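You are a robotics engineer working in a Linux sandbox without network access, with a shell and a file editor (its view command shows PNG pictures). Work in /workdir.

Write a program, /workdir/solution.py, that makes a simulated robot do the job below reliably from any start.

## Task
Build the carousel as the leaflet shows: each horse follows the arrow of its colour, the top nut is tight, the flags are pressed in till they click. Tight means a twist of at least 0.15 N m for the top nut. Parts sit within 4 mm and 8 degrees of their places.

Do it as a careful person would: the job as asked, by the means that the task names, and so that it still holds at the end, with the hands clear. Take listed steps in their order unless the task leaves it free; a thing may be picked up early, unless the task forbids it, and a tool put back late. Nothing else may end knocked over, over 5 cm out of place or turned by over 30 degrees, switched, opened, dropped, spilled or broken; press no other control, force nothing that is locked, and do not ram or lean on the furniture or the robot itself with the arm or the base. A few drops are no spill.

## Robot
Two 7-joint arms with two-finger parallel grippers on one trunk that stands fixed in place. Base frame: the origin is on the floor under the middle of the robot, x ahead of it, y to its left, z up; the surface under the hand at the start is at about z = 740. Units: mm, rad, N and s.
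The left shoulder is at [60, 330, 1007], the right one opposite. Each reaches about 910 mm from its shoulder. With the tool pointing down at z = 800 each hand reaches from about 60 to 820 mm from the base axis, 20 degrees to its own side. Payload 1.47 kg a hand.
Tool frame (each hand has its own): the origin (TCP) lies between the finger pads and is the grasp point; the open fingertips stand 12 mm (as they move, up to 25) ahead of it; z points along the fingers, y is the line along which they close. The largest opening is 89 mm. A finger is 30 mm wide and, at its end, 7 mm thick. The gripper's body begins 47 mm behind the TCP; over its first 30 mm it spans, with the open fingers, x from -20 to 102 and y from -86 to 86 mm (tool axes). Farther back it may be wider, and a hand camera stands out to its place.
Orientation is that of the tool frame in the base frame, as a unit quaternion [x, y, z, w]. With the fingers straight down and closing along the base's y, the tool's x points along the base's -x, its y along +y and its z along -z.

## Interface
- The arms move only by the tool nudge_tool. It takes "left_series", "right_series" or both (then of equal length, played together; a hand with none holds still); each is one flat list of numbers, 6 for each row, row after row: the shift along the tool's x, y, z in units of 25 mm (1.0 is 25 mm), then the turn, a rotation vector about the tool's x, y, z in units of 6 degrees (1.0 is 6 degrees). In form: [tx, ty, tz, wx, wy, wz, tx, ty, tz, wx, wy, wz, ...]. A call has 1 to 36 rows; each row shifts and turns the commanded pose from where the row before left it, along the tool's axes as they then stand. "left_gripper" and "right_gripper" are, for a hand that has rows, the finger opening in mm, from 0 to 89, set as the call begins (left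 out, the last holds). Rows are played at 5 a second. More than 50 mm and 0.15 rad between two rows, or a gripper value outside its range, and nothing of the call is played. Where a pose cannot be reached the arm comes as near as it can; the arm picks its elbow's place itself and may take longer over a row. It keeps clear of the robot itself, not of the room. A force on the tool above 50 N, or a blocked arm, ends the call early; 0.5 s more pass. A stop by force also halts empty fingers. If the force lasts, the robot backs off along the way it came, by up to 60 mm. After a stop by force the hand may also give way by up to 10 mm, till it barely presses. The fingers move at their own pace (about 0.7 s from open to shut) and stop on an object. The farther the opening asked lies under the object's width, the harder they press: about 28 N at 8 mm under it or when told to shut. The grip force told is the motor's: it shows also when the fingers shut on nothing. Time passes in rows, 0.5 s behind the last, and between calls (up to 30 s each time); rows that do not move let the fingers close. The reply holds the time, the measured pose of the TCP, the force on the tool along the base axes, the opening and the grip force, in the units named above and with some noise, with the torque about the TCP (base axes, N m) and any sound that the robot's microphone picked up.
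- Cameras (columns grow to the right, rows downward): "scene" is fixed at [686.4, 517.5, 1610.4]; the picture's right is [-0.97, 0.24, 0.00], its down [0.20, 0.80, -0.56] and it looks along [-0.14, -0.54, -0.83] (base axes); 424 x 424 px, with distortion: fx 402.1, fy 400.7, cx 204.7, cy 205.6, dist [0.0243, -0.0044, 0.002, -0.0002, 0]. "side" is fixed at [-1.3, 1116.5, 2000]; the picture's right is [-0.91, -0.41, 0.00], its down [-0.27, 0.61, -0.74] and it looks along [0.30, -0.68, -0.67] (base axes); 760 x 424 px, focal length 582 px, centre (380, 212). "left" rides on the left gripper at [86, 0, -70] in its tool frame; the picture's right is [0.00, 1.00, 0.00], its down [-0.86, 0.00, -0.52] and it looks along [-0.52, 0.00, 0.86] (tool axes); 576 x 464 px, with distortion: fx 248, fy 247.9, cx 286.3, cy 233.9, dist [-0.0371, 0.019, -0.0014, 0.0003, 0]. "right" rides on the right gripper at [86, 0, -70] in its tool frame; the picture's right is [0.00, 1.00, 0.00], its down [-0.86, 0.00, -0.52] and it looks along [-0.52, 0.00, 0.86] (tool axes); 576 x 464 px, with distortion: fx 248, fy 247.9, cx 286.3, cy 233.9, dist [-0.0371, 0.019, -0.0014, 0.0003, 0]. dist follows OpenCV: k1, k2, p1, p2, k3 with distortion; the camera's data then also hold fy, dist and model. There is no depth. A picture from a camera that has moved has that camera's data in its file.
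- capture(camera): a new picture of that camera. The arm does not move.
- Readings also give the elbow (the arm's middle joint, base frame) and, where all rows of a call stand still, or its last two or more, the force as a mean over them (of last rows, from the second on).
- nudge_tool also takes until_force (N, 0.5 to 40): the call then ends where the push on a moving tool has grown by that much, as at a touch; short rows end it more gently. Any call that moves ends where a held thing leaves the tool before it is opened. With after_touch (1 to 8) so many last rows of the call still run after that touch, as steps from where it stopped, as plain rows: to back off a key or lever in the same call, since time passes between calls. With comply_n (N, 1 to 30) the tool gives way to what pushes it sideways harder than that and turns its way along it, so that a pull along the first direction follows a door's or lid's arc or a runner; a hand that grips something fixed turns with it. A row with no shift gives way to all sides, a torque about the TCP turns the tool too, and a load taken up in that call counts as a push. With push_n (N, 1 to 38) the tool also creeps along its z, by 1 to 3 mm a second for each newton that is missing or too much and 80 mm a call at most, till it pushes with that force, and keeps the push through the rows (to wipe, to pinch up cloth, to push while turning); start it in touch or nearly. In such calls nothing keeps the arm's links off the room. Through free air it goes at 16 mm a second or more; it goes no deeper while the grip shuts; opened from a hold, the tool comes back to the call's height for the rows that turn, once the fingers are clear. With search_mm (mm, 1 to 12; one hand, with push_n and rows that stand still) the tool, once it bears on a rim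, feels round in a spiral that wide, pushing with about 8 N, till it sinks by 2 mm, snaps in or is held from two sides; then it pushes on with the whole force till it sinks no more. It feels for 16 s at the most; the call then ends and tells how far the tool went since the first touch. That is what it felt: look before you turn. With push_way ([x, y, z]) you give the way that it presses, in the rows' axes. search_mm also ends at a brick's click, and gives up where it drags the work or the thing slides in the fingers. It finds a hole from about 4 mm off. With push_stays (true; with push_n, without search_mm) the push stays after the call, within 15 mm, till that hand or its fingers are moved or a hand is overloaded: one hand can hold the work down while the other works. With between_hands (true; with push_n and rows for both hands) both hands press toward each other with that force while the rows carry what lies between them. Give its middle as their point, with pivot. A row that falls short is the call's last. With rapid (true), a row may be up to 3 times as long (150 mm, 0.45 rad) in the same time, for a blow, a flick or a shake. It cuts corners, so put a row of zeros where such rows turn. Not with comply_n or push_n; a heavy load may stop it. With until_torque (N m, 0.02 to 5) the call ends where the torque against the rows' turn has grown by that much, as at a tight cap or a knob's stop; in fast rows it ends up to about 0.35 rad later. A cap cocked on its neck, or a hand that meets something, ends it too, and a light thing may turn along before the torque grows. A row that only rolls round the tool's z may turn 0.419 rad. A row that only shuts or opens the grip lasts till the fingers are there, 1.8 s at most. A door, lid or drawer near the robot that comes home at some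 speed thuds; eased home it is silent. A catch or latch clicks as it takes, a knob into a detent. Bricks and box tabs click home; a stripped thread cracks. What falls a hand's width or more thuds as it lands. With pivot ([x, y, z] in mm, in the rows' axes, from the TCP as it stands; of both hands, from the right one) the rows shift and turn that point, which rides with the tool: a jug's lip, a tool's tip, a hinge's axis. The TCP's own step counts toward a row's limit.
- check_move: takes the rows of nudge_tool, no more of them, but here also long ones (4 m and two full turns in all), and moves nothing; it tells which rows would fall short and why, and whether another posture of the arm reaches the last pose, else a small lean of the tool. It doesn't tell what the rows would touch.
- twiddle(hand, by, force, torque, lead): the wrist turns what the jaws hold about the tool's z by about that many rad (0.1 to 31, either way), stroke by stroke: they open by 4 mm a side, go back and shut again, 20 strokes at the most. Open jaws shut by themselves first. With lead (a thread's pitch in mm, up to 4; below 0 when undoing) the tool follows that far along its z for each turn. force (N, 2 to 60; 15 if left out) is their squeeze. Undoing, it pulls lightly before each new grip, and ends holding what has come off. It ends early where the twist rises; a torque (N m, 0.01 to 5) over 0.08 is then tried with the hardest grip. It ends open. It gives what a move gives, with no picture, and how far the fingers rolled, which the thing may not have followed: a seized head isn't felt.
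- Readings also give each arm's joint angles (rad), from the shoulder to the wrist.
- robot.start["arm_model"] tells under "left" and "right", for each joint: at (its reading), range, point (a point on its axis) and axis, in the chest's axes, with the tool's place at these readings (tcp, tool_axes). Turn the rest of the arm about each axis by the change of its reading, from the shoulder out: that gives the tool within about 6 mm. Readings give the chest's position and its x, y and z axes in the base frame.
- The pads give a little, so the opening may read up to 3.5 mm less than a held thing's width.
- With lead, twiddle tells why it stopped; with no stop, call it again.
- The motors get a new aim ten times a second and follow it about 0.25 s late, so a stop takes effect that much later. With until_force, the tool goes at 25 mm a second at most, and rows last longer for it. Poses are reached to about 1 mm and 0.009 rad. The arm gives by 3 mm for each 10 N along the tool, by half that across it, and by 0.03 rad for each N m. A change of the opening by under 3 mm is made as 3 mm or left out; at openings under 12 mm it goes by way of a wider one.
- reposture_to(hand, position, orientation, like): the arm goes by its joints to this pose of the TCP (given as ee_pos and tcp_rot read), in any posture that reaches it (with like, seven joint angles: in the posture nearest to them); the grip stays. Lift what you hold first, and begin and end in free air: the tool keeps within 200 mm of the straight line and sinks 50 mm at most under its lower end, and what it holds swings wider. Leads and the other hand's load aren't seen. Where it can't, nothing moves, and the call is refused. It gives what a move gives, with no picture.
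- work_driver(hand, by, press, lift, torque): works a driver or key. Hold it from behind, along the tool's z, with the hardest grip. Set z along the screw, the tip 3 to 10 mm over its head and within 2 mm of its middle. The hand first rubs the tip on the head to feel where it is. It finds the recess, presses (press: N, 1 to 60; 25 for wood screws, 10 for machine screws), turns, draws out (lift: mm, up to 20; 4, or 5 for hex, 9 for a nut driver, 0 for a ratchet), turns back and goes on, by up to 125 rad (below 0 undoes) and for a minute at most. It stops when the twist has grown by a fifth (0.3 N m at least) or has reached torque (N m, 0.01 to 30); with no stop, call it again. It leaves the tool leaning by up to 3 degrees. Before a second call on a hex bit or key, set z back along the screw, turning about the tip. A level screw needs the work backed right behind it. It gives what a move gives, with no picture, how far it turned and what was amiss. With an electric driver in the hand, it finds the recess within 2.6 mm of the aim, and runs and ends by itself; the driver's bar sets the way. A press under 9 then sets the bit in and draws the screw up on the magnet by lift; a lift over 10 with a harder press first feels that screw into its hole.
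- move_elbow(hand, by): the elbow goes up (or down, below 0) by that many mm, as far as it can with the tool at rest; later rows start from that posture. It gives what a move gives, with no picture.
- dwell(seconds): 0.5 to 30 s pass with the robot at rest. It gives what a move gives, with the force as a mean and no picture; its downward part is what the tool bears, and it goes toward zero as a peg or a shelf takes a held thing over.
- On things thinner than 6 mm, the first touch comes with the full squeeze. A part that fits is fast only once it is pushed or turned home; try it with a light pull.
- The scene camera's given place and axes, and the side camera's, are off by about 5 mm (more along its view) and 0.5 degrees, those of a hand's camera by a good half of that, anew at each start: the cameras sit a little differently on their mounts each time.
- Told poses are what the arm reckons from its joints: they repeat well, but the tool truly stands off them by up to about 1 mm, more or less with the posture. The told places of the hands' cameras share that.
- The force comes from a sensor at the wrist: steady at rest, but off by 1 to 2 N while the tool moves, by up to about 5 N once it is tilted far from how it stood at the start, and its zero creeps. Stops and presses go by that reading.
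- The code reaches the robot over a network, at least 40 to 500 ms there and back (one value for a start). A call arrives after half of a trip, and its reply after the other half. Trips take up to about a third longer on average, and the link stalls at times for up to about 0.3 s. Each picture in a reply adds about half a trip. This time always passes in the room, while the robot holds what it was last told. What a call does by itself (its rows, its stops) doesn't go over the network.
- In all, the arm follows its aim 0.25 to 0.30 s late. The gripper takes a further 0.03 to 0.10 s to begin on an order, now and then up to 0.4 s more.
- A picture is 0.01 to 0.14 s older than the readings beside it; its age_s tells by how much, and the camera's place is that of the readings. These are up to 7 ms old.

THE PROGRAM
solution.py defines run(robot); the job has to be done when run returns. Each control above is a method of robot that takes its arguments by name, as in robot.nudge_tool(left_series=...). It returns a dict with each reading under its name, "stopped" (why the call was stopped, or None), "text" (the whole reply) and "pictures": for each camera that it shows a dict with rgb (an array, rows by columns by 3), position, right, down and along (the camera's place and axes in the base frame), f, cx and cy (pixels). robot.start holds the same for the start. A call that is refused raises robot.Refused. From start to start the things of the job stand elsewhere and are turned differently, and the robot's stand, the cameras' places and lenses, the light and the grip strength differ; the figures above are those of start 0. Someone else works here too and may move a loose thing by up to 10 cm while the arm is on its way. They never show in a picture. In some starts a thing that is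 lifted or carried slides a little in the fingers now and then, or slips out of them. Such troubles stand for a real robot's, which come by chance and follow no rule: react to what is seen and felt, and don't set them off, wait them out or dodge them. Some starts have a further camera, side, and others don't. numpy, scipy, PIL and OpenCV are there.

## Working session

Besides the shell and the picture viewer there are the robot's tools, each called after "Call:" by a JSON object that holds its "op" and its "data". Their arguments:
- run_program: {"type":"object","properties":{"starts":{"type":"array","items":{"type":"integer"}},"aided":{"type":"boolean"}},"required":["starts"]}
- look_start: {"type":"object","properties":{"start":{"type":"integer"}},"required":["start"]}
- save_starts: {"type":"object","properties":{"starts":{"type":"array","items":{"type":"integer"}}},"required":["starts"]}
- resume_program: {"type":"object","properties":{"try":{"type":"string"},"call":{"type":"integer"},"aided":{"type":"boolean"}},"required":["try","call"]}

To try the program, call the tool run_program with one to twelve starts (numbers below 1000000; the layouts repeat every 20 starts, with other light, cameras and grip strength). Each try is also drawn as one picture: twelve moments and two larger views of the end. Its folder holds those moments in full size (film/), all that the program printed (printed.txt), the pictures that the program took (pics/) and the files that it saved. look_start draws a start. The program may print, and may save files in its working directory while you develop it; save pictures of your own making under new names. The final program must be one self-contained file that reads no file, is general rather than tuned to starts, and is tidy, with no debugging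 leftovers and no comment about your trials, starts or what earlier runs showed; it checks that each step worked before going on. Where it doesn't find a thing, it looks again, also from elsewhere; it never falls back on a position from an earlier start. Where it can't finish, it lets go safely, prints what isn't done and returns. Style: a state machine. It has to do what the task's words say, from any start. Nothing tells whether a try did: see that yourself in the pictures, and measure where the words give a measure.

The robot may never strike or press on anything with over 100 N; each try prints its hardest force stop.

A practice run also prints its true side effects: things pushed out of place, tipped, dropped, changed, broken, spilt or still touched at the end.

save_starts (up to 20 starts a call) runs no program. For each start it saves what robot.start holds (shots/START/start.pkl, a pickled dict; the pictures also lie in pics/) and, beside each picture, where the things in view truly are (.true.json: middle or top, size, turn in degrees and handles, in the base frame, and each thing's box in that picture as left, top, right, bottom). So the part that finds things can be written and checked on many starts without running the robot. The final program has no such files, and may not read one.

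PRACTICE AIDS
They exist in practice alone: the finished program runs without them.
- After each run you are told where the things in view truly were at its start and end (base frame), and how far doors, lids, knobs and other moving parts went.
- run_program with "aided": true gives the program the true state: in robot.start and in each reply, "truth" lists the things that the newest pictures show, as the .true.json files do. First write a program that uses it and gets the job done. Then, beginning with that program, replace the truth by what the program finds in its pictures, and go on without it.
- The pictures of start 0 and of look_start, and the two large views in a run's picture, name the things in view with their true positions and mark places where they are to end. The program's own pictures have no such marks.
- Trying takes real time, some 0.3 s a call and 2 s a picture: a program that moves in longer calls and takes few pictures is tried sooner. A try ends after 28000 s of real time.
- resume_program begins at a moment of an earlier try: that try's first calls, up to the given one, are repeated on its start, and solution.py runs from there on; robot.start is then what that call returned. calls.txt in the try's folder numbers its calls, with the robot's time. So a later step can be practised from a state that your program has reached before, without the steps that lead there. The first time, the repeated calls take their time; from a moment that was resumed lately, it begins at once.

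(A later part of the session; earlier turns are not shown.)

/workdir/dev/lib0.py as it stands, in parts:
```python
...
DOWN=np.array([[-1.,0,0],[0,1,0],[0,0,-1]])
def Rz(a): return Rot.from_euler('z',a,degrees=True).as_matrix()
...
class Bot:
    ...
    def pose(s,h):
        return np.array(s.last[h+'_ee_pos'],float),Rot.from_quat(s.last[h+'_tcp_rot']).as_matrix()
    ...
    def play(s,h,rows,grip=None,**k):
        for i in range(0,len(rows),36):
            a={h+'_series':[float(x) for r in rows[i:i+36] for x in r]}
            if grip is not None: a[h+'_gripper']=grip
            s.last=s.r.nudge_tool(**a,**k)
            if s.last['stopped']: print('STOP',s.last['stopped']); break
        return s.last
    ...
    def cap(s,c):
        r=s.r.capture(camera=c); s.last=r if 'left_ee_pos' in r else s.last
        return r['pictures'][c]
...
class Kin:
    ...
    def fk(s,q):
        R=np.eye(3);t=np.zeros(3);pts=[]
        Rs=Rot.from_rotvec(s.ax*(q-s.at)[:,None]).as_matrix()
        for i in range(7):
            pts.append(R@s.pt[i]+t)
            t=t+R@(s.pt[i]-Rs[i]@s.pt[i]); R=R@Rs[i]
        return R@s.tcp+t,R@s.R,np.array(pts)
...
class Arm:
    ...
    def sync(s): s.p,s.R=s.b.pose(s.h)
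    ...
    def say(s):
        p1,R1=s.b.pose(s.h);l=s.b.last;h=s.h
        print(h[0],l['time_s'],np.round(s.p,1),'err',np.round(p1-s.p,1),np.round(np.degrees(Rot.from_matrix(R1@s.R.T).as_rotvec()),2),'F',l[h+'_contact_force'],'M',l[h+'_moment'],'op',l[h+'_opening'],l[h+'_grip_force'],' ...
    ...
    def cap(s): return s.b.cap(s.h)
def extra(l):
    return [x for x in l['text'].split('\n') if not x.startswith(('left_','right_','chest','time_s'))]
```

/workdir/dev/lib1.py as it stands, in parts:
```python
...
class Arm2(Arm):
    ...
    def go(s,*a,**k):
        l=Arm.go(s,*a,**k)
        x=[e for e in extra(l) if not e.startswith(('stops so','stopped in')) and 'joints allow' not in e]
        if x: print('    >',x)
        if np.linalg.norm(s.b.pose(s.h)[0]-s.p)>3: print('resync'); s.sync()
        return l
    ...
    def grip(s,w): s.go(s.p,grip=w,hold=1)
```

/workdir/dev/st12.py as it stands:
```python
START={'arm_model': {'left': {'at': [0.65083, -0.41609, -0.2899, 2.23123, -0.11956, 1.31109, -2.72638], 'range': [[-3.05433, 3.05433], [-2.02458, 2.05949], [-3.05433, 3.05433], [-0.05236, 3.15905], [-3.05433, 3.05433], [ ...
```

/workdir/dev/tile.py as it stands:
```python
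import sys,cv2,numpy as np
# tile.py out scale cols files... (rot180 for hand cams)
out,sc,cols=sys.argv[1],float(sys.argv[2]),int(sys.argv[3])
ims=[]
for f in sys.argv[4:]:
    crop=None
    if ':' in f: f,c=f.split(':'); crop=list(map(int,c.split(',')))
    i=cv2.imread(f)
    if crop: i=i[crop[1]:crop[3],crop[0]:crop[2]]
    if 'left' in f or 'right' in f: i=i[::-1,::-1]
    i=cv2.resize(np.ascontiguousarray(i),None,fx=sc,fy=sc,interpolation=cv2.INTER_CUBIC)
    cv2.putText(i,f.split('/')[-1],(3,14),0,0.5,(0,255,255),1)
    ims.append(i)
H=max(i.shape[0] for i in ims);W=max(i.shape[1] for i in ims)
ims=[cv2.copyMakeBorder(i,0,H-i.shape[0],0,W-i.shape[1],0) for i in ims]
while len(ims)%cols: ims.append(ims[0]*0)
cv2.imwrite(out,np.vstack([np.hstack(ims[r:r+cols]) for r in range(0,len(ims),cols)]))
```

View /workdir/v/a.png

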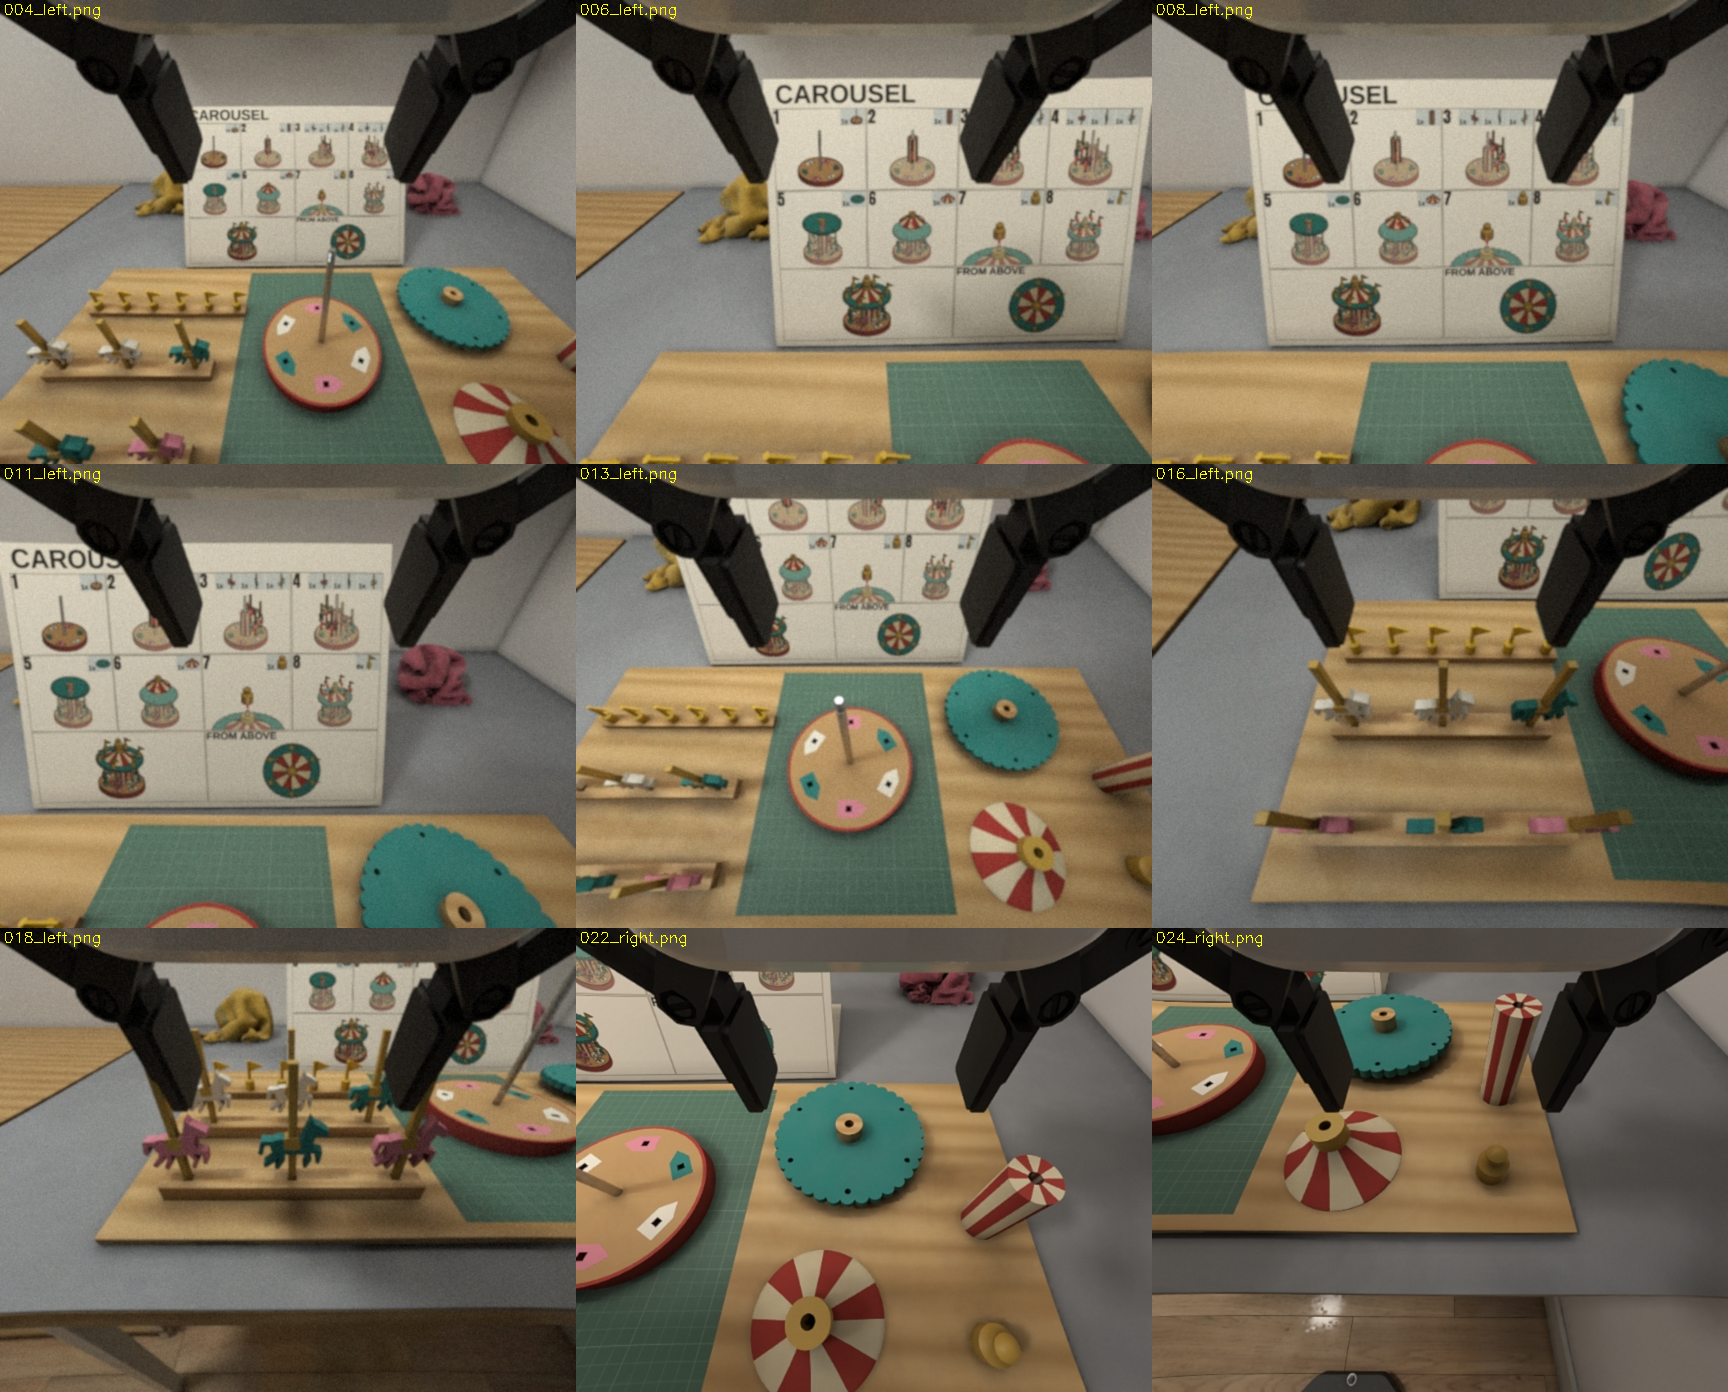

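View /workdir/v/b.png

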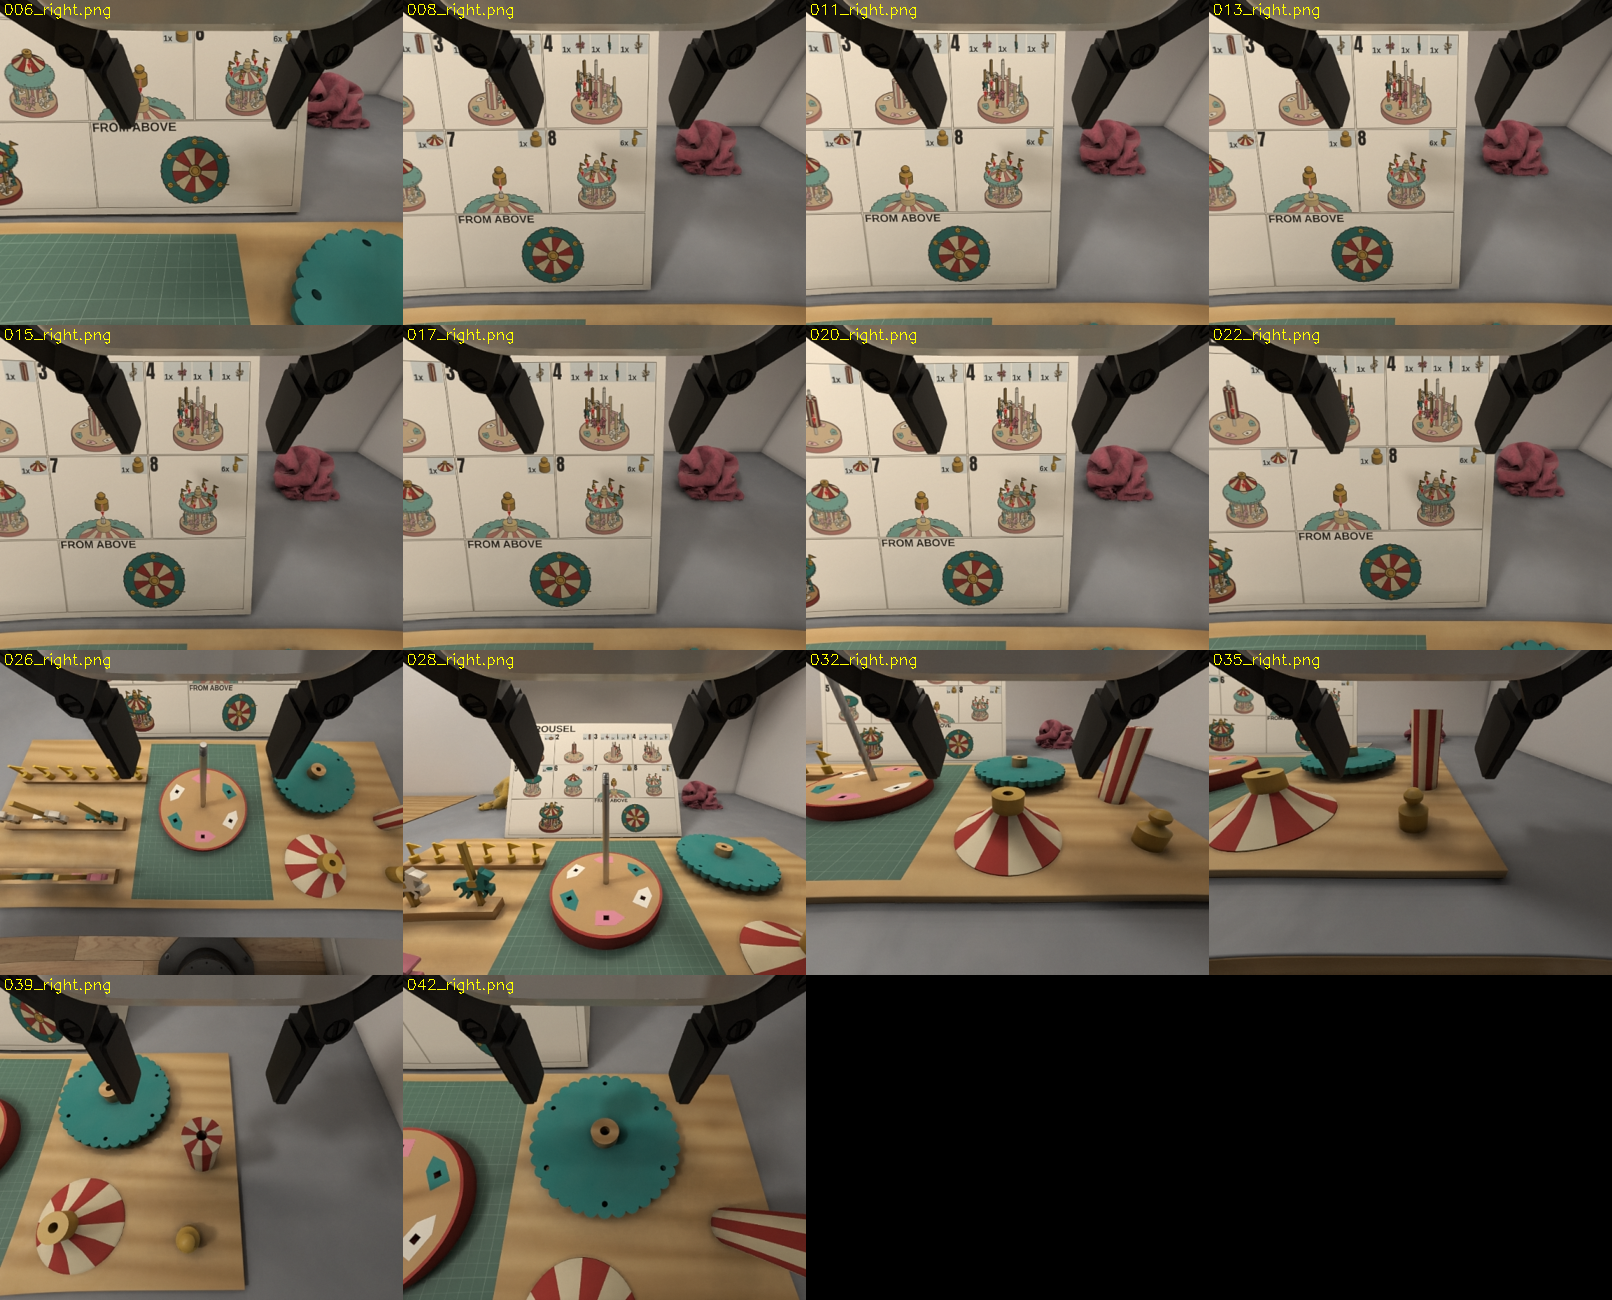

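```bash
cd /workdir; cat > dev/ik_t.py <<'E'
import sys,pickle; sys.path.insert(0,'dev')
exec(open('dev/lib0.py').read()); exec(open('dev/lib1.py').read()); exec(open('dev/st12.py').read())
np.set_printoptions(precision=2,suppress=True,linewidth=200)
k=Kin(START,'left'); print(k.rng); print(k.pt,k.tcp)
def side(A,al):
    A,al=np.radians([A,al]); z=np.array([-np.cos(A)*np.cos(al),-np.sin(A)*np.cos(al),-np.sin(al)]); x=np.array([-np.cos(A)*np.sin(al),-np.sin(A)*np.sin(al),np.cos(al)])
    return np.stack([x,np.cross(z,x),z],1)
for A in (90,105,120,135,150,180):
  for al in (15,25):
    R=side(A,al); p=np.array([598+70*np.cos(np.radians(A)),20+70*np.sin(np.radians(A)),768])-R@[-15,0,24.7]
    sols=[]
    rng=np.random.default_rng(0)
    for t in range(30):
        def f(q):
            a,b,P=k.fk(q); return np.r_[(a-p)/100,Rot.from_matrix(b@R.T).as_rotvec(),0.01*q[2]]
        r=least_squares(f,rng.uniform(k.rng[:,0]+.2,k.rng[:,1]-.2)*0.6+np.array([0,0,0,.8,0,0,0]),bounds=(k.rng[:,0]+.1,k.rng[:,1]-.1),max_nfev=60)
        if np.linalg.norm(r.fun[:6])<1e-3 and not any(np.abs(r.x-s).max()<.2 for s in sols): sols.append(r.x)
    print(A,al)
    for s in sols[:4]: print('   ',s,k.fk(s)[2][3].round(),k.fk(s)[2][5].round())
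E
python3 dev/ik_t.py
```

```text
[[-3.05  3.05]
 [-2.02  2.06]
 [-3.05  3.05]
 [-0.05  3.16]
 [-3.05  3.05]
 [-1.66  3.11]
 [-3.05  3.05]]
[[  59.9  330.  1006.9]
 [  59.9  330.  1006.9]
 [ -34.3  401.7 1274.9]
 [  11.4  385.8 1295.2]
 [ 336.1  252.8 1282.2]
 [ 336.1  252.8 1282.2]
 [ 405.8  222.1 1185.4]] [ 406.   221.9 1035.6]
90 15
    [-0.    0.83 -0.    1.76  1.43  1.35 -2.57] [ 312.  331. 1166.] [557. 332. 915.]
    [-0.06  1.45  0.    0.91 -1.8  -1.42  0.79] [357. 346. 990.] [652. 362. 801.]
    [-0.74  1.14  0.92  1.82  0.71  0.79 -2.3 ] [ 295.  487. 1100.] [541. 335. 902.]
    [-0.26  0.86  0.32  1.77  1.25  1.17 -2.54] [ 310.  380. 1160.] [555. 332. 913.]
90 25
    [ 0.05  0.73 -0.    1.81  1.35  1.19 -2.49] [ 295.  318. 1190.] [552. 304. 951.]
    [-0.46  1.62  1.25  0.95  2.95 -1.03  1.48] [343. 415. 977.] [674. 332. 890.]
    [-0.74  1.07  0.97  1.89  0.54  0.65 -2.11] [ 289.  481. 1121.] [533. 313. 932.]
    [-0.04  1.3   0.    1.05 -1.91 -1.29  0.83] [ 356.  341. 1035.] [654. 351. 850.]
105 15
    [ 0.04  0.67 -0.    2.07  1.75  1.21 -2.73] [ 282.  321. 1204.] [488. 312. 920.]
    [-0.16  0.68  0.22  2.07  1.67  1.09 -2.74] [ 284.  355. 1202.] [489. 312. 920.]
    [-0.24  1.16  0.21  1.67 -1.62 -1.11  0.34] [ 343.  389. 1078.] [533. 362. 784.]
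    [-1.15  1.69  1.19  2.18 -0.44  0.22 -1.5 ] [222. 574. 953.] [439. 319. 848.]
105 25
    [ 0.11  0.58 -0.    2.09  1.69  1.02 -2.61] [ 262.  307. 1224.] [488. 282. 956.]
    [-0.31  1.05  0.31  1.71 -1.78 -0.89  0.49] [ 330.  399. 1110.] [545. 356. 835.]
    [-1.06  1.46  1.17  2.2  -0.48  0.15 -1.31] [ 247.  561. 1019.] [445. 308. 878.]
    [-0.05  1.01 -0.    1.72 -1.57 -1.09  0.45] [ 336.  345. 1118.] [542. 356. 834.]
120 15
    [ 0.14  0.55 -0.    2.3   2.15  1.14 -2.89] [ 256.  302. 1229.] [427. 278. 924.]
    [ 1.67  1.96 -1.18  2.41 -2.86  1.86 -1.6 ] [ 83.  63. 877.] [368. 266. 855.]
    [ 0.01  1.01  0.02  2.1  -1.04 -1.28  0.03] [ 336.  328. 1119.] [426. 322. 779.]
    [-0.92  1.13  1.12  2.2   1.93  0.35  2.95] [ 263.  521. 1112.] [456. 295. 925.]
120 25
    [ 0.22  0.46 -0.    2.28  2.11  0.89 -2.76] [ 234.  292. 1246.] [434. 248. 960.]
    [-0.06  0.86  0.09  2.17 -1.09 -1.02  0.08] [ 316.  341. 1158.] [432. 319. 828.]
    [-0.85  1.02  1.15  2.15  2.08  0.18  2.95] [ 269.  494. 1141.] [471. 268. 964.]
    [-0.36  0.91  0.39  2.21 -1.12 -0.83 -0.08] [ 311.  402. 1149.] [422. 313. 828.]
135 15
    [ 0.52  0.48 -0.21  2.46  2.65  1.17 -2.95] [ 222.  249. 1243.] [370. 228. 925.]
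    [ 2.    1.89 -1.1   2.51 -2.85  1.38 -1.53] [-10.  64. 893.] [312. 199. 849.]
    [ 0.23  0.97  0.    2.33 -0.54 -1.44 -0.08] [ 324.  267. 1130.] [348. 262. 780.]
    [-0.41  0.61  0.66  2.42  2.55  0.93  2.95] [ 259.  381. 1222.] [389. 248. 925.]
135 25
    [ 0.36  0.39 -0.    2.39  2.6   0.82 -2.94] [ 210.  274. 1257.] [391. 206. 964.]
    [-0.45  0.57  0.77  2.34  2.65  0.63  2.95] [ 246.  379. 1234.] [411. 227. 964.]
    [ 0.23  0.8   0.    2.41 -0.54 -1.19 -0.03] [ 299.  273. 1174.] [354. 260. 827.]
    [-0.02  0.82  0.26  2.43 -0.51 -1.11 -0.23] [ 308.  321. 1171.] [345. 249. 829.]
150 15
    [ 0.52  0.97 -0.    2.39 -0.   -1.53 -0.  ] [ 295.  195. 1130.] [297. 194. 779.]
    [ 1.8   1.03 -1.03  2.49 -2.95  1.03 -2.28] [  43.   62. 1135.] [296. 128. 901.]
    [-0.75  1.02  1.03  2.49  2.95  1.03  2.3 ] [ 283.  477. 1138.] [353. 227. 901.]
    [-0.03  1.1   0.55  2.4  -0.12 -1.5  -0.53] [ 342.  311. 1100.] [280. 159. 789.]
150 25
    [ 0.52  0.79 -0.    2.48 -0.   -1.26 -0.  ] [ 272.  208. 1177.] [302. 191. 827.]
    [ 0.86  0.83 -0.36  2.48 -0.03 -1.26  0.29] [ 236.  152. 1168.] [314. 209. 830.]
    [ 0.31  0.8   0.22  2.48  0.02 -1.26 -0.17] [ 291.  243. 1174.] [296. 179. 828.]
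180 15
    [ 0.9   0.55 -0.    2.3  -2.15  1.14  2.89] [ 182.  175. 1230.] [289.  39. 924.]
    [ 1.97  1.12 -1.11  2.2  -1.94  0.36 -2.95] [  -2.   59. 1114.] [289.   6. 925.]
    [ 1.02  1.01 -0.    2.1   1.03 -1.29 -0.03] [ 203.   94. 1119.] [250.  17. 779.]
    [ 1.42  1.07 -0.39  2.14  1.15 -1.01  0.17] [ 121.   56. 1106.] [250.  33. 780.]
180 25
    [ 0.83  0.46 -0.    2.28 -2.11  0.89  2.76] [ 180.  199. 1246.] [318.  48. 960.]
    [ 1.89  1.02 -1.15  2.15 -2.09  0.18 -2.95] [  24.   68. 1143.] [320.   6. 964.]
    [ 1.02  0.86 -0.    2.16  1.07 -1.07 -0.12] [ 194.  112. 1158.] [256.  11. 828.]
    [ 2.05  1.41 -1.23  2.43 -0.17 -0.36  1.76] [ -30.   48. 1035.] [294.  95. 909.]
```

```bash
cd /workdir; cat > dev/e11.py <<'E'
def side(A,al):
    A,al=np.radians([A,al]); z=np.array([-np.cos(A)*np.cos(al),-np.sin(A)*np.cos(al),-np.sin(al)]); x=np.array([-np.cos(A)*np.sin(al),-np.sin(A)*np.sin(al),np.cos(al)])
    return np.stack([x,np.cross(z,x),z],1)
def run(robot):
    b=Bot(robot); L=Arm2(b,'left'); R=Arm2(b,'right')
    c=np.array([597.5,18.9]); cl=np.array([597.0,20.3])
    A=120;al=20;u=np.array([np.cos(np.radians(A)),np.sin(np.radians(A)),0]); S=side(A,al)
    def tcp(r,z): return np.r_[cl,z]+r*u-S@[-15,0,24.7]
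    L.grip(10); L.go(L.p+[-50,50,0])
    p=tcp(170,860)
    b.last=robot.reposture_to(hand='left',position=list(map(float,p)),orientation=list(map(float,Rot.from_matrix(S).as_quat())),like=[.2,.5,0,2.3,2.1,1.,-2.8]); L.p,L.R=p,S; L.say(); print(b.last['left_joint angles'])
    L.cap()
    L.go(tcp(110,778)); L.cap(); L.go(tcp(69,778),step=10); L.cap()
    L.go(tcp(69,755),until_force=3,step=2); L.cap(); print('corner z',(b.pose('left')[0]+S@[-15,0,24.7]))
    way=list(map(float,S.T@[0,0,-1.]))
    l=b.play('left',[[0]*6]*10,push_n=15,push_way=way,push_stays=True); L.say(); print(extra(l))
    def yaw(): 
        M=b.pose('right')[1]; return np.degrees(np.arctan2(-M[1,0],-M[0,0]))
    def tr():
        l=robot.capture(camera='right'); return {t['name'][-4:]:(t['centre'],t['yaw'],t['tilt']) for t in l['truth'] if t['name'] in('top nut','canopy disc','striped roof')}
    def roll(deg,step,lead=0,see=True,**k):
        n=int(np.ceil(abs(deg)/step)); l=b.play('right',[[0,0,lead*deg/360/n/25,0,0,deg/n/6]]*n,**k); R.sync()
        if see: print(l['time_s'],k,R.p,'F',l['right_contact_force'],'M',l['right_moment'][2],'yaw',round(yaw(),1),l['right_opening'],'L',l['left_ee_pos'],l['left_contact_force'],tr(),[e for e in extra(l) if 'allow' not in e])
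        return l
    print(tr())
    roll(200,22,1.25); z=941.8+3-200/360*1.25
    def regrip(z):
        R.go(R.p,grip=40,hold=1,say=False); R.go(np.r_[c,z+3],say=False)
        roll(-((10-yaw())%360),23,see=False)
        R.go(np.r_[c,z],Rz(10)@DOWN,say=False); R.go(R.p,grip=0,hold=1,say=False)
    for i in range(5):
        regrip(z); roll(310,22,1.25); z-=310/360*1.25
    L.cap()
    regrip(z)
    for i in range(15):
        l=roll(20,5,1.25)
        if l['right_moment'][2]>0.22: break
    L.cap()
E
cat dev/lib0.py dev/lib1.py dev/st12.py dev/e11.py > solution.py
```

```text
(no output)
```

Call:
{"op": "resume_program", "data": {"try": "007_start12", "call": 99, "aided": true}}

```text
start 12: the program ran to its end; ended at 234 s after 86 calls; force stops 2, the hardest at 63 N; side effects: carousel horse is still touched; carousel finial is still touched; picture: runs/012_start12/film.png
truly, at the start (base frame, mm): striped column middle [578.0, -305.0, 793.0], turned -90.0 degrees; pink horse middle [483.0, 335.0, 800.0], turned -90.0 degrees; white horse middle [568.0, 255.0, 800.0], turned -90.0 degrees; teal horse middle [483.0, 255.0, 800.0], turned -90.0 degrees; pink horse middle [483.0, 175.0, 800.0], turned -90.0 degrees; white horse middle [568.0, 335.0, 800.0], turned -90.0 degrees; teal horse middle [568.0, 175.0, 800.0], turned -90.0 degrees; canopy disc middle [663.0, -185.0, 772.0], turned -90.0 degrees; striped roof middle [503.0, -165.0, 770.0], turned -90.0 degrees; top nut middle [488.0, -290.0, 766.0], turned 90.0 degrees; flag peg middle [658.0, 343.0, 774.0], turned -90.0 degrees; flag peg middle [658.0, 301.0, 774.0], turned -90.0 degrees; flag peg middle [658.0, 259.0, 774.0], turned -90.0 degrees; flag peg middle [658.0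, 217.0, 774.0], turned -90.0 degrees; flag peg middle [658.0, 175.0, 774.0], turned -90.0 degrees; flag peg middle [658.0, 133.0, 774.0], turned -90.0 degrees
truly, at the end (base frame, mm): striped column middle [597.0, 19.0, 813.0], turned 62.0 degrees; pink horse middle [483.0, 335.0, 800.0], turned -90.0 degrees; white horse middle [568.0, 255.0, 800.0], turned -90.0 degrees; teal horse middle [482.0, 260.0, 800.0], turned -90.0 degrees; pink horse middle [478.0, 175.0, 800.0], turned -90.0 degrees; white horse middle [568.0, 335.0, 800.0], turned -90.0 degrees; teal horse middle [571.0, 172.0, 800.0], turned -90.0 degrees; canopy disc middle [597.0, 18.0, 868.0], turned 46.0 degrees; striped roof middle [598.0, 18.0, 886.0], turned 47.0 degrees; top nut middle [598.0, 19.0, 924.0], turned -164.0 degrees; flag peg middle [658.0, 344.0, 774.0], turned -90.0 degrees; flag peg middle [658.0, 302.0, 774.0], turned -90.0 degrees; flag peg middle [658.0, 260.0, 774.0], turned -90.0 degrees; flag peg middle [658.0, 218.0, 774.0], turned -90.0 degrees; flag peg middle [658.0, 176.0, 774.0], turned -90.0 degrees; flag peg middle [658.0, 134.0, 774.0], turned -90.0 degrees
38. ] F [-0.1, 0.0, -1.2] M 0.02 yaw -130.5 24.8 L [565.2, 113.2, 838.8] [1.7, -2.1, 14.7] {'disc': ([599.0, 21.0, 868.0], 177.0, 0), 'roof': ([599.0, 21.0, 885.0], 177.0, 0), ' nut': ([599.0, 21.0, 924.0], -4.0, 0)} ['stops so far: 2, the hardest at 63 N']
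223.0 {} [597.7  19.  938.2] F [-0.1, 0.3, -1.6] M 0.01 yaw -150.5 24.8 L [565.2, 113.2, 838.8] [1.5, -2.1, 14.9] {'disc': ([599.0, 21.0, 868.0], 171.0, 0), 'roof': ([599.0, 21.0, 885.0], 171.0, 0), ' nut': ([598.0, 21.0, 924.0], -24.0, 0)} ['stops so far: 2, the hardest at 63 N']
224.5 {} [598.4  19.6 939.2] F [-0.2, 0.2, -1.4] M 0.0 yaw -170.4 24.8 L [565.2, 113.2, 838.8] [1.4, -2.1, 14.9] {'disc': ([600.0, 21.0, 869.0], 154.0, 0), 'roof': ([600.0, 21.0, 886.0], 154.0, 0), ' nut': ([599.0, 21.0, 925.0], -44.0, 0)} ['stops so far: 2, the hardest at 63 N']
226.0 {} [598.3  19.1 938. ] F [-0.1, 0.2, -1.5] M 0.01 yaw 169.8 24.8 L [565.2, 113.2, 838.8] [1.6, -2.0, 14.5] {'disc': ([600.0, 20.0, 868.0], 136.0, 0), 'roof': ([600.0, 20.0, 885.0], 136.0, 0), ' nut': ([599.0, 20.0, 924.0], -64.0, 0)} ['stops so far: 2, the hardest at 63 N']
227.5 {} [598.   18.5 937.9] F [-0.1, 0.1, -1.4] M 0.01 yaw 149.7 24.8 L [565.2, 113.2, 838.8] [1.6, -2.1, 14.8] {'disc': ([599.0, 19.0, 868.0], 118.0, 0), 'roof': ([599.0, 19.0, 885.0], 118.0, 0), ' nut': ([598.0, 19.0, 924.0], -84.0, 0)} ['stops so far: 2, the hardest at 63 N']
229.0 {} [597.9  19.2 937.6] F [-0.1, 0.3, -1.6] M 0.0 yaw 129.7 24.8 L [565.2, 113.2, 838.8] [1.6, -2.3, 15.0] {'disc': ([599.0, 19.0, 868.0], 100.0, 0), 'roof': ([599.0, 20.0, 885.0], 100.0, 0), ' nut': ([598.0, 20.0, 924.0], -104.0, 0)} ['stops so far: 2, the hardest at 63 N']
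230.6 {} [598.8  18.8 937.6] F [-0.1, 0.3, -1.4] M 0.0 yaw 109.8 24.8 L [565.2, 113.2, 838.8] [1.4, -2.2, 14.8] {'disc': ([599.0, 19.0, 868.0], 81.0, 0), 'roof': ([599.0, 19.0, 885.0], 82.0, 0), ' nut': ([599.0, 19.0, 924.0], -124.0, 0)} ['stops so far: 2, the hardest at 63 N']
232.1 {} [598.1  18.9 937.9] F [0.0, 0.2, -1.4] M 0.01 yaw 89.6 24.8 L [565.2, 113.2, 838.8] [1.4, -2.2, 14.6] {'disc': ([598.0, 19.0, 868.0], 64.0, 0), 'roof': ([598.0, 19.0, 885.0], 65.0, 0), ' nut': ([598.0, 19.0, 924.0], -144.0, 0)} ['stops so far: 2, the hardest at 63 N']
233.6 {} [598.1  18.9 938.6] F [-0.1, 0.1, -1.4] M 0.01 yaw 69.8 24.8 L [565.2, 113.2, 838.8] [1.7, -2.1, 14.7] {'disc': ([597.0, 18.0, 868.0], 46.0, 0), 'roof': ([598.0, 19.0, 886.0], 47.0, 0), ' nut': ([598.0, 19.0, 925.0], -164.0, 0)} ['stops so far: 2, the hardest at 63 N']
```

```bash
cd /workdir; head -30 runs/012_start12/printed.txt | cut -c1-330; ls runs/012_start12/pics | grep left.png; python3 dev/tile.py v/a.png 1 3 $(ls runs/012_start12/pics/1*_left.png | head -6)
```

```text
l 128.8 [567.6 255.  950.1] err [ 0.1 -0.1  0. ] [0. 0. 0.] F [0.3, -0.5, 0.3] M [0.05, 0.05, 0.01] op 9.2 0.0 el [161.0, 337.8, 1286.9]
l 131.3 [517.6 305.  950.1] err [-0.4 -0.9 -0.1] [-0.11 -0.23  0.  ] F [-0.2, -0.5, -0.2] M [0.06, -0.01, 0.02] op 9.2 0.1 el [152.1, 524.1, 1213.0]
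l 135.0 [503.  183.2 882.5] err [-0.2  0.3 -0.2] [ 0.03  0.22 -0.13] F [0.0, -0.5, -0.7] M [-0.07, -0.06, 0.06] op 9.2 0.0 el [136.9, 331.0, 1294.9]
[0.091, 0.084, -0.145, 2.567, 1.824, 1.054, -2.627]
STOP stopped in row 4 (left hand): the force on the tool passed its limit at 58 N (the readings are from after the stop); the commanded pose is now the measured one
l 136.5 [533.  131.2 800.5] err [ 0.2 16.8 52.1] [-0.31 -0.36 -0.11] F [-0.9, -0.4, 0.2] M [-0.01, 0.0, 0.12] op 9.2 0.0 el [183.7, 317.9, 1276.9]
STOP stopped in row 8 (left hand): the force on the tool passed its limit at 63 N (the readings are from after the stop); the commanded pose is now the measured one
l 138.6 [553.5  95.7 800.5] err [ 7.  18.6 40.7] [3.52 3.   0.35] F [0.7, -1.0, -1.0] M [-0.05, 0.01, 0.0] op 9.2 0.0 el [200.9, 302.0, 1267.9]
STOP stopped in row 3 (left hand): the force on the tool changed by as much as was asked; the commanded pose now lies on the row's line, as far along as the tool got
l 139.8 [553.5  95.7 777.5] err [ 7.9 19.6 64.6] [-1.15 -1.76  0.24] F [0.0, -0.8, -0.2] M [0.0, -0.04, 0.08] op 9.2 0.1 el [204.1, 303.2, 1266.0]
corner z [570.44005279  99.64216926 819.55671315]
l 142.6 [561.4 115.3 842.1] err [ 3.6 -1.5 -2.9] [ 1.06 -0.97 -0.05] F [1.0, -1.0, 14.1] M [0.73, -0.18, -0.04] op 8.8 0.0 el [206.9, 302.1, 1264.0]
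["left joints allow a turn about the tool's z of: [0.349, -5.76]", 'stops so far: 2, the hardest at 63 N']
{'disc': ([597.0, 21.0, 867.0], -90.0, 0), 'roof': ([596.0, 21.0, 885.0], -90.0, 0), ' nut': ([597.0, 21.0, 930.0], 90.0, 0)}
145.4 {} [597.8  18.3 940.4] F [1.7, -1.1, 1.1] M 0.0 yaw 70.1 24.8 L [564.8, 113.5, 839.2] [0.9, -1.5, 14.2] {'disc': ([597.0, 19.0, 868.0], -93.0, 0), 'roof': ([597.0, 19.0, 885.0], -93.0, 0), ' nut': ([598.0, 19.0, 930.0], -110.0, 0)} ['stops so far: 2, the hardest at 63 N']
156.6 {} [597.9  18.9 942.2] F [1.3, 0.0, 0.3] M 0.0 yaw 59.7 24.8 L [565.1, 113.2, 838.8] [0.8, -1.4, 15.2] {'disc': ([598.0, 22.0, 867.0], -106.0, 0), 'roof': ([598.0, 22.0, 885.0], -106.0, 0), ' nut': ([598.0, 21.0, 928.0], -58.0, 0)} ['stops so far: 2, the hardest at 63 N']
167.9 {} [596.4  19.6 942.7] F [-0.2, 2.5, 1.4] M 0.0 yaw 59.9 24.5 L [565.1, 113.3, 838.8] [1.1, -2.1, 14.8] {'disc': ([597.0, 24.0, 868.0], -120.0, 0), 'roof': ([597.0, 24.0, 885.0], -120.0, 0), ' nut': ([597.0, 23.0, 928.0], -9.0, 0)} ['stops so far: 2, the hardest at 63 N']
179.6 {} [597.1  18.8 940.4] F [-0.8, -1.9, 0.5] M 0.0 yaw 60.0 24.5 L [565.1, 113.2, 838.8] [1.3, -2.0, 14.9] {'disc': ([597.0, 22.0, 868.0], -135.0, 0), 'roof': ([597.0, 22.0, 885.0], -135.0, 0), ' nut': ([597.0, 21.0, 927.0], 41.0, 0)} ['stops so far: 2, the hardest at 63 N']
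190.7 {} [596.6  19.9 939.4] F [-1.3, -0.2, 2.6] M 0.0 yaw 59.7 24.8 L [565.1, 113.2, 838.8] [1.3, -1.9, 14.8] {'disc': ([597.0, 22.0, 867.0], -138.0, 0), 'roof': ([596.0, 22.0, 885.0], -138.0, 0), ' nut': ([597.0, 22.0, 925.0], 91.0, 0)} ['stops so far: 2, the hardest at 63 N']
202.4 {} [597.8  18.7 938.9] F [0.9, -1.1, 0.7] M 0.02 yaw 59.9 24.5 L [565.2, 113.1, 838.8] [1.3, -2.4, 15.3] {'disc': ([597.0, 19.0, 868.0], -144.0, 0), 'roof': ([597.0, 19.0, 885.0], -143.0, 0), ' nut': ([597.0, 19.0, 924.0], 137.0, 0)} ['stops so far: 2, the hardest at 63 N']
211.6 {} [597.8  18.9 938.3] F [0.2, 0.9, 0.2] M 0.02 yaw -10.2 24.8 L [565.1, 113.2, 838.8] [1.5, -2.1, 14.6] {'disc': ([597.0, 21.0, 867.0], -146.0, 0), 'roof': ([597.0, 21.0, 885.0], -146.0, 0), ' nut': ([597.0, 20.0, 924.0], 116.0, 0)} ['stops so far: 2, the hardest at 63 N']
213.2 {} [597.6  18.6 938.2] F [0.8, 0.7, 0.0] M 0.0 yaw -30.4 24.8 L [565.1, 113.2, 838.8] [1.6, -2.2, 14.6] {'disc': ([597.0, 21.0, 867.0], -146.0, 0), 'roof': ([597.0, 21.0, 885.0], -146.0, 0), ' nut': ([597.0, 20.0, 924.0], 96.0, 0)} ['stops so far: 2, the hardest at 63 N']
214.7 {} [597.6  19.  937.9] F [-1.4, 0.3, 0.2] M -0.01 yaw -50.1 24.8 L [565.1, 113.2, 838.8] [1.7, -2.1, 14.7] {'disc': ([597.0, 22.0, 867.0], -147.0, 0), 'roof': ([597.0, 22.0, 885.0], -147.0, 0), ' nut': ([597.0, 21.0, 924.0], 76.0, 0)} ['stops so far: 2, the hardest at 63 N']
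217.0 {} [597.9  18.8 937.9] F [-0.8, -0.1, -0.1] M 0.0 yaw -70.0 24.8 L [565.2, 113.2, 838.8] [1.5, -2.2, 14.8] {'disc': ([598.0, 21.0, 868.0], -147.0, 0), 'roof': ([598.0, 21.0, 885.0], -147.0, 0), ' nut': ([598.0, 21.0, 924.0], 56.0, 0)} ['stops so far: 2, the hardest at 63 N']
218.5 {} [598.2  18.9 938.1] F [0.1, 0.5, -0.9] M 0.02 yaw -90.0 24.8 L [565.2, 113.2, 838.8] [1.6, -2.1, 14.9] {'disc': ([598.0, 22.0, 868.0], -161.0, 0), 'roof': ([598.0, 22.0, 885.0], -161.0, 0), ' nut': ([598.0, 21.0, 924.0], 36.0, 0)} ['stops so far: 2, the hardest at 63 N']
220.0 {} [597.5  19.4 937.9] F [-0.1, 0.2, -0.5] M 0.0 yaw -110.1 24.8 L [565.2, 113.2, 838.8] [1.7, -2.1, 14.8] {'disc': ([598.0, 22.0, 868.0], -171.0, 0), 'roof': ([598.0, 22.0, 885.0], -171.0, 0), ' nut': ([598.0, 21.0, 924.0], 16.0, 0)} ['stops so far: 2, the hardest at 63 N']
221.5 {} [598.6  19.  938. ] F [-0.1, 0.0, -1.2] M 0.02 yaw -130.5 24.8 L [565.2, 113.2, 838.8] [1.7, -2.1, 14.7] {'disc': ([599.0, 21.0, 868.0], 177.0, 0), 'roof': ([599.0, 21.0, 885.0], 177.0, 0), ' nut': ([599.0, 21.0, 924.0], -4.0, 0)} ['stops so far: 2, the hardest at 63 N']
223.0 {} [597.7  19.  938.2] F [-0.1, 0.3, -1.6] M 0.01 yaw -150.5 24.8 L [565.2, 113.2, 838.8] [1.5, -2.1, 14.9] {'disc': ([599.0, 21.0, 868.0], 171.0, 0), 'roof': ([599.0, 21.0, 885.0], 171.0, 0), ' nut': ([598.0, 21.0, 924.0], -24.0, 0)} ['stops so far: 2, the hardest at 63 N']
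224.5 {} [598.4  19.6 939.2] F [-0.2, 0.2, -1.4] M 0.0 yaw -170.4 24.8 L [565.2, 113.2, 838.8] [1.4, -2.1, 14.9] {'disc': ([600.0, 21.0, 869.0], 154.0, 0), 'roof': ([600.0, 21.0, 886.0], 154.0, 0), ' nut': ([599.0, 21.0, 925.0], -44.0, 0)} ['stops so far: 2, the hardest at 63 N']
226.0 {} [598.3  19.1 938. ] F [-0.1, 0.2, -1.5] M 0.01 yaw 169.8 24.8 L [565.2, 113.2, 838.8] [1.6, -2.0, 14.5] {'disc': ([600.0, 20.0, 868.0], 136.0, 0), 'roof': ([600.0, 20.0, 885.0], 136.0, 0), ' nut': ([599.0, 20.0, 924.0], -64.0, 0)} ['stops so far: 2, the hardest at 63 N']
126_left.png
128_left.png
130_left.png
132_left.png
178_left.png
217_left.png
```

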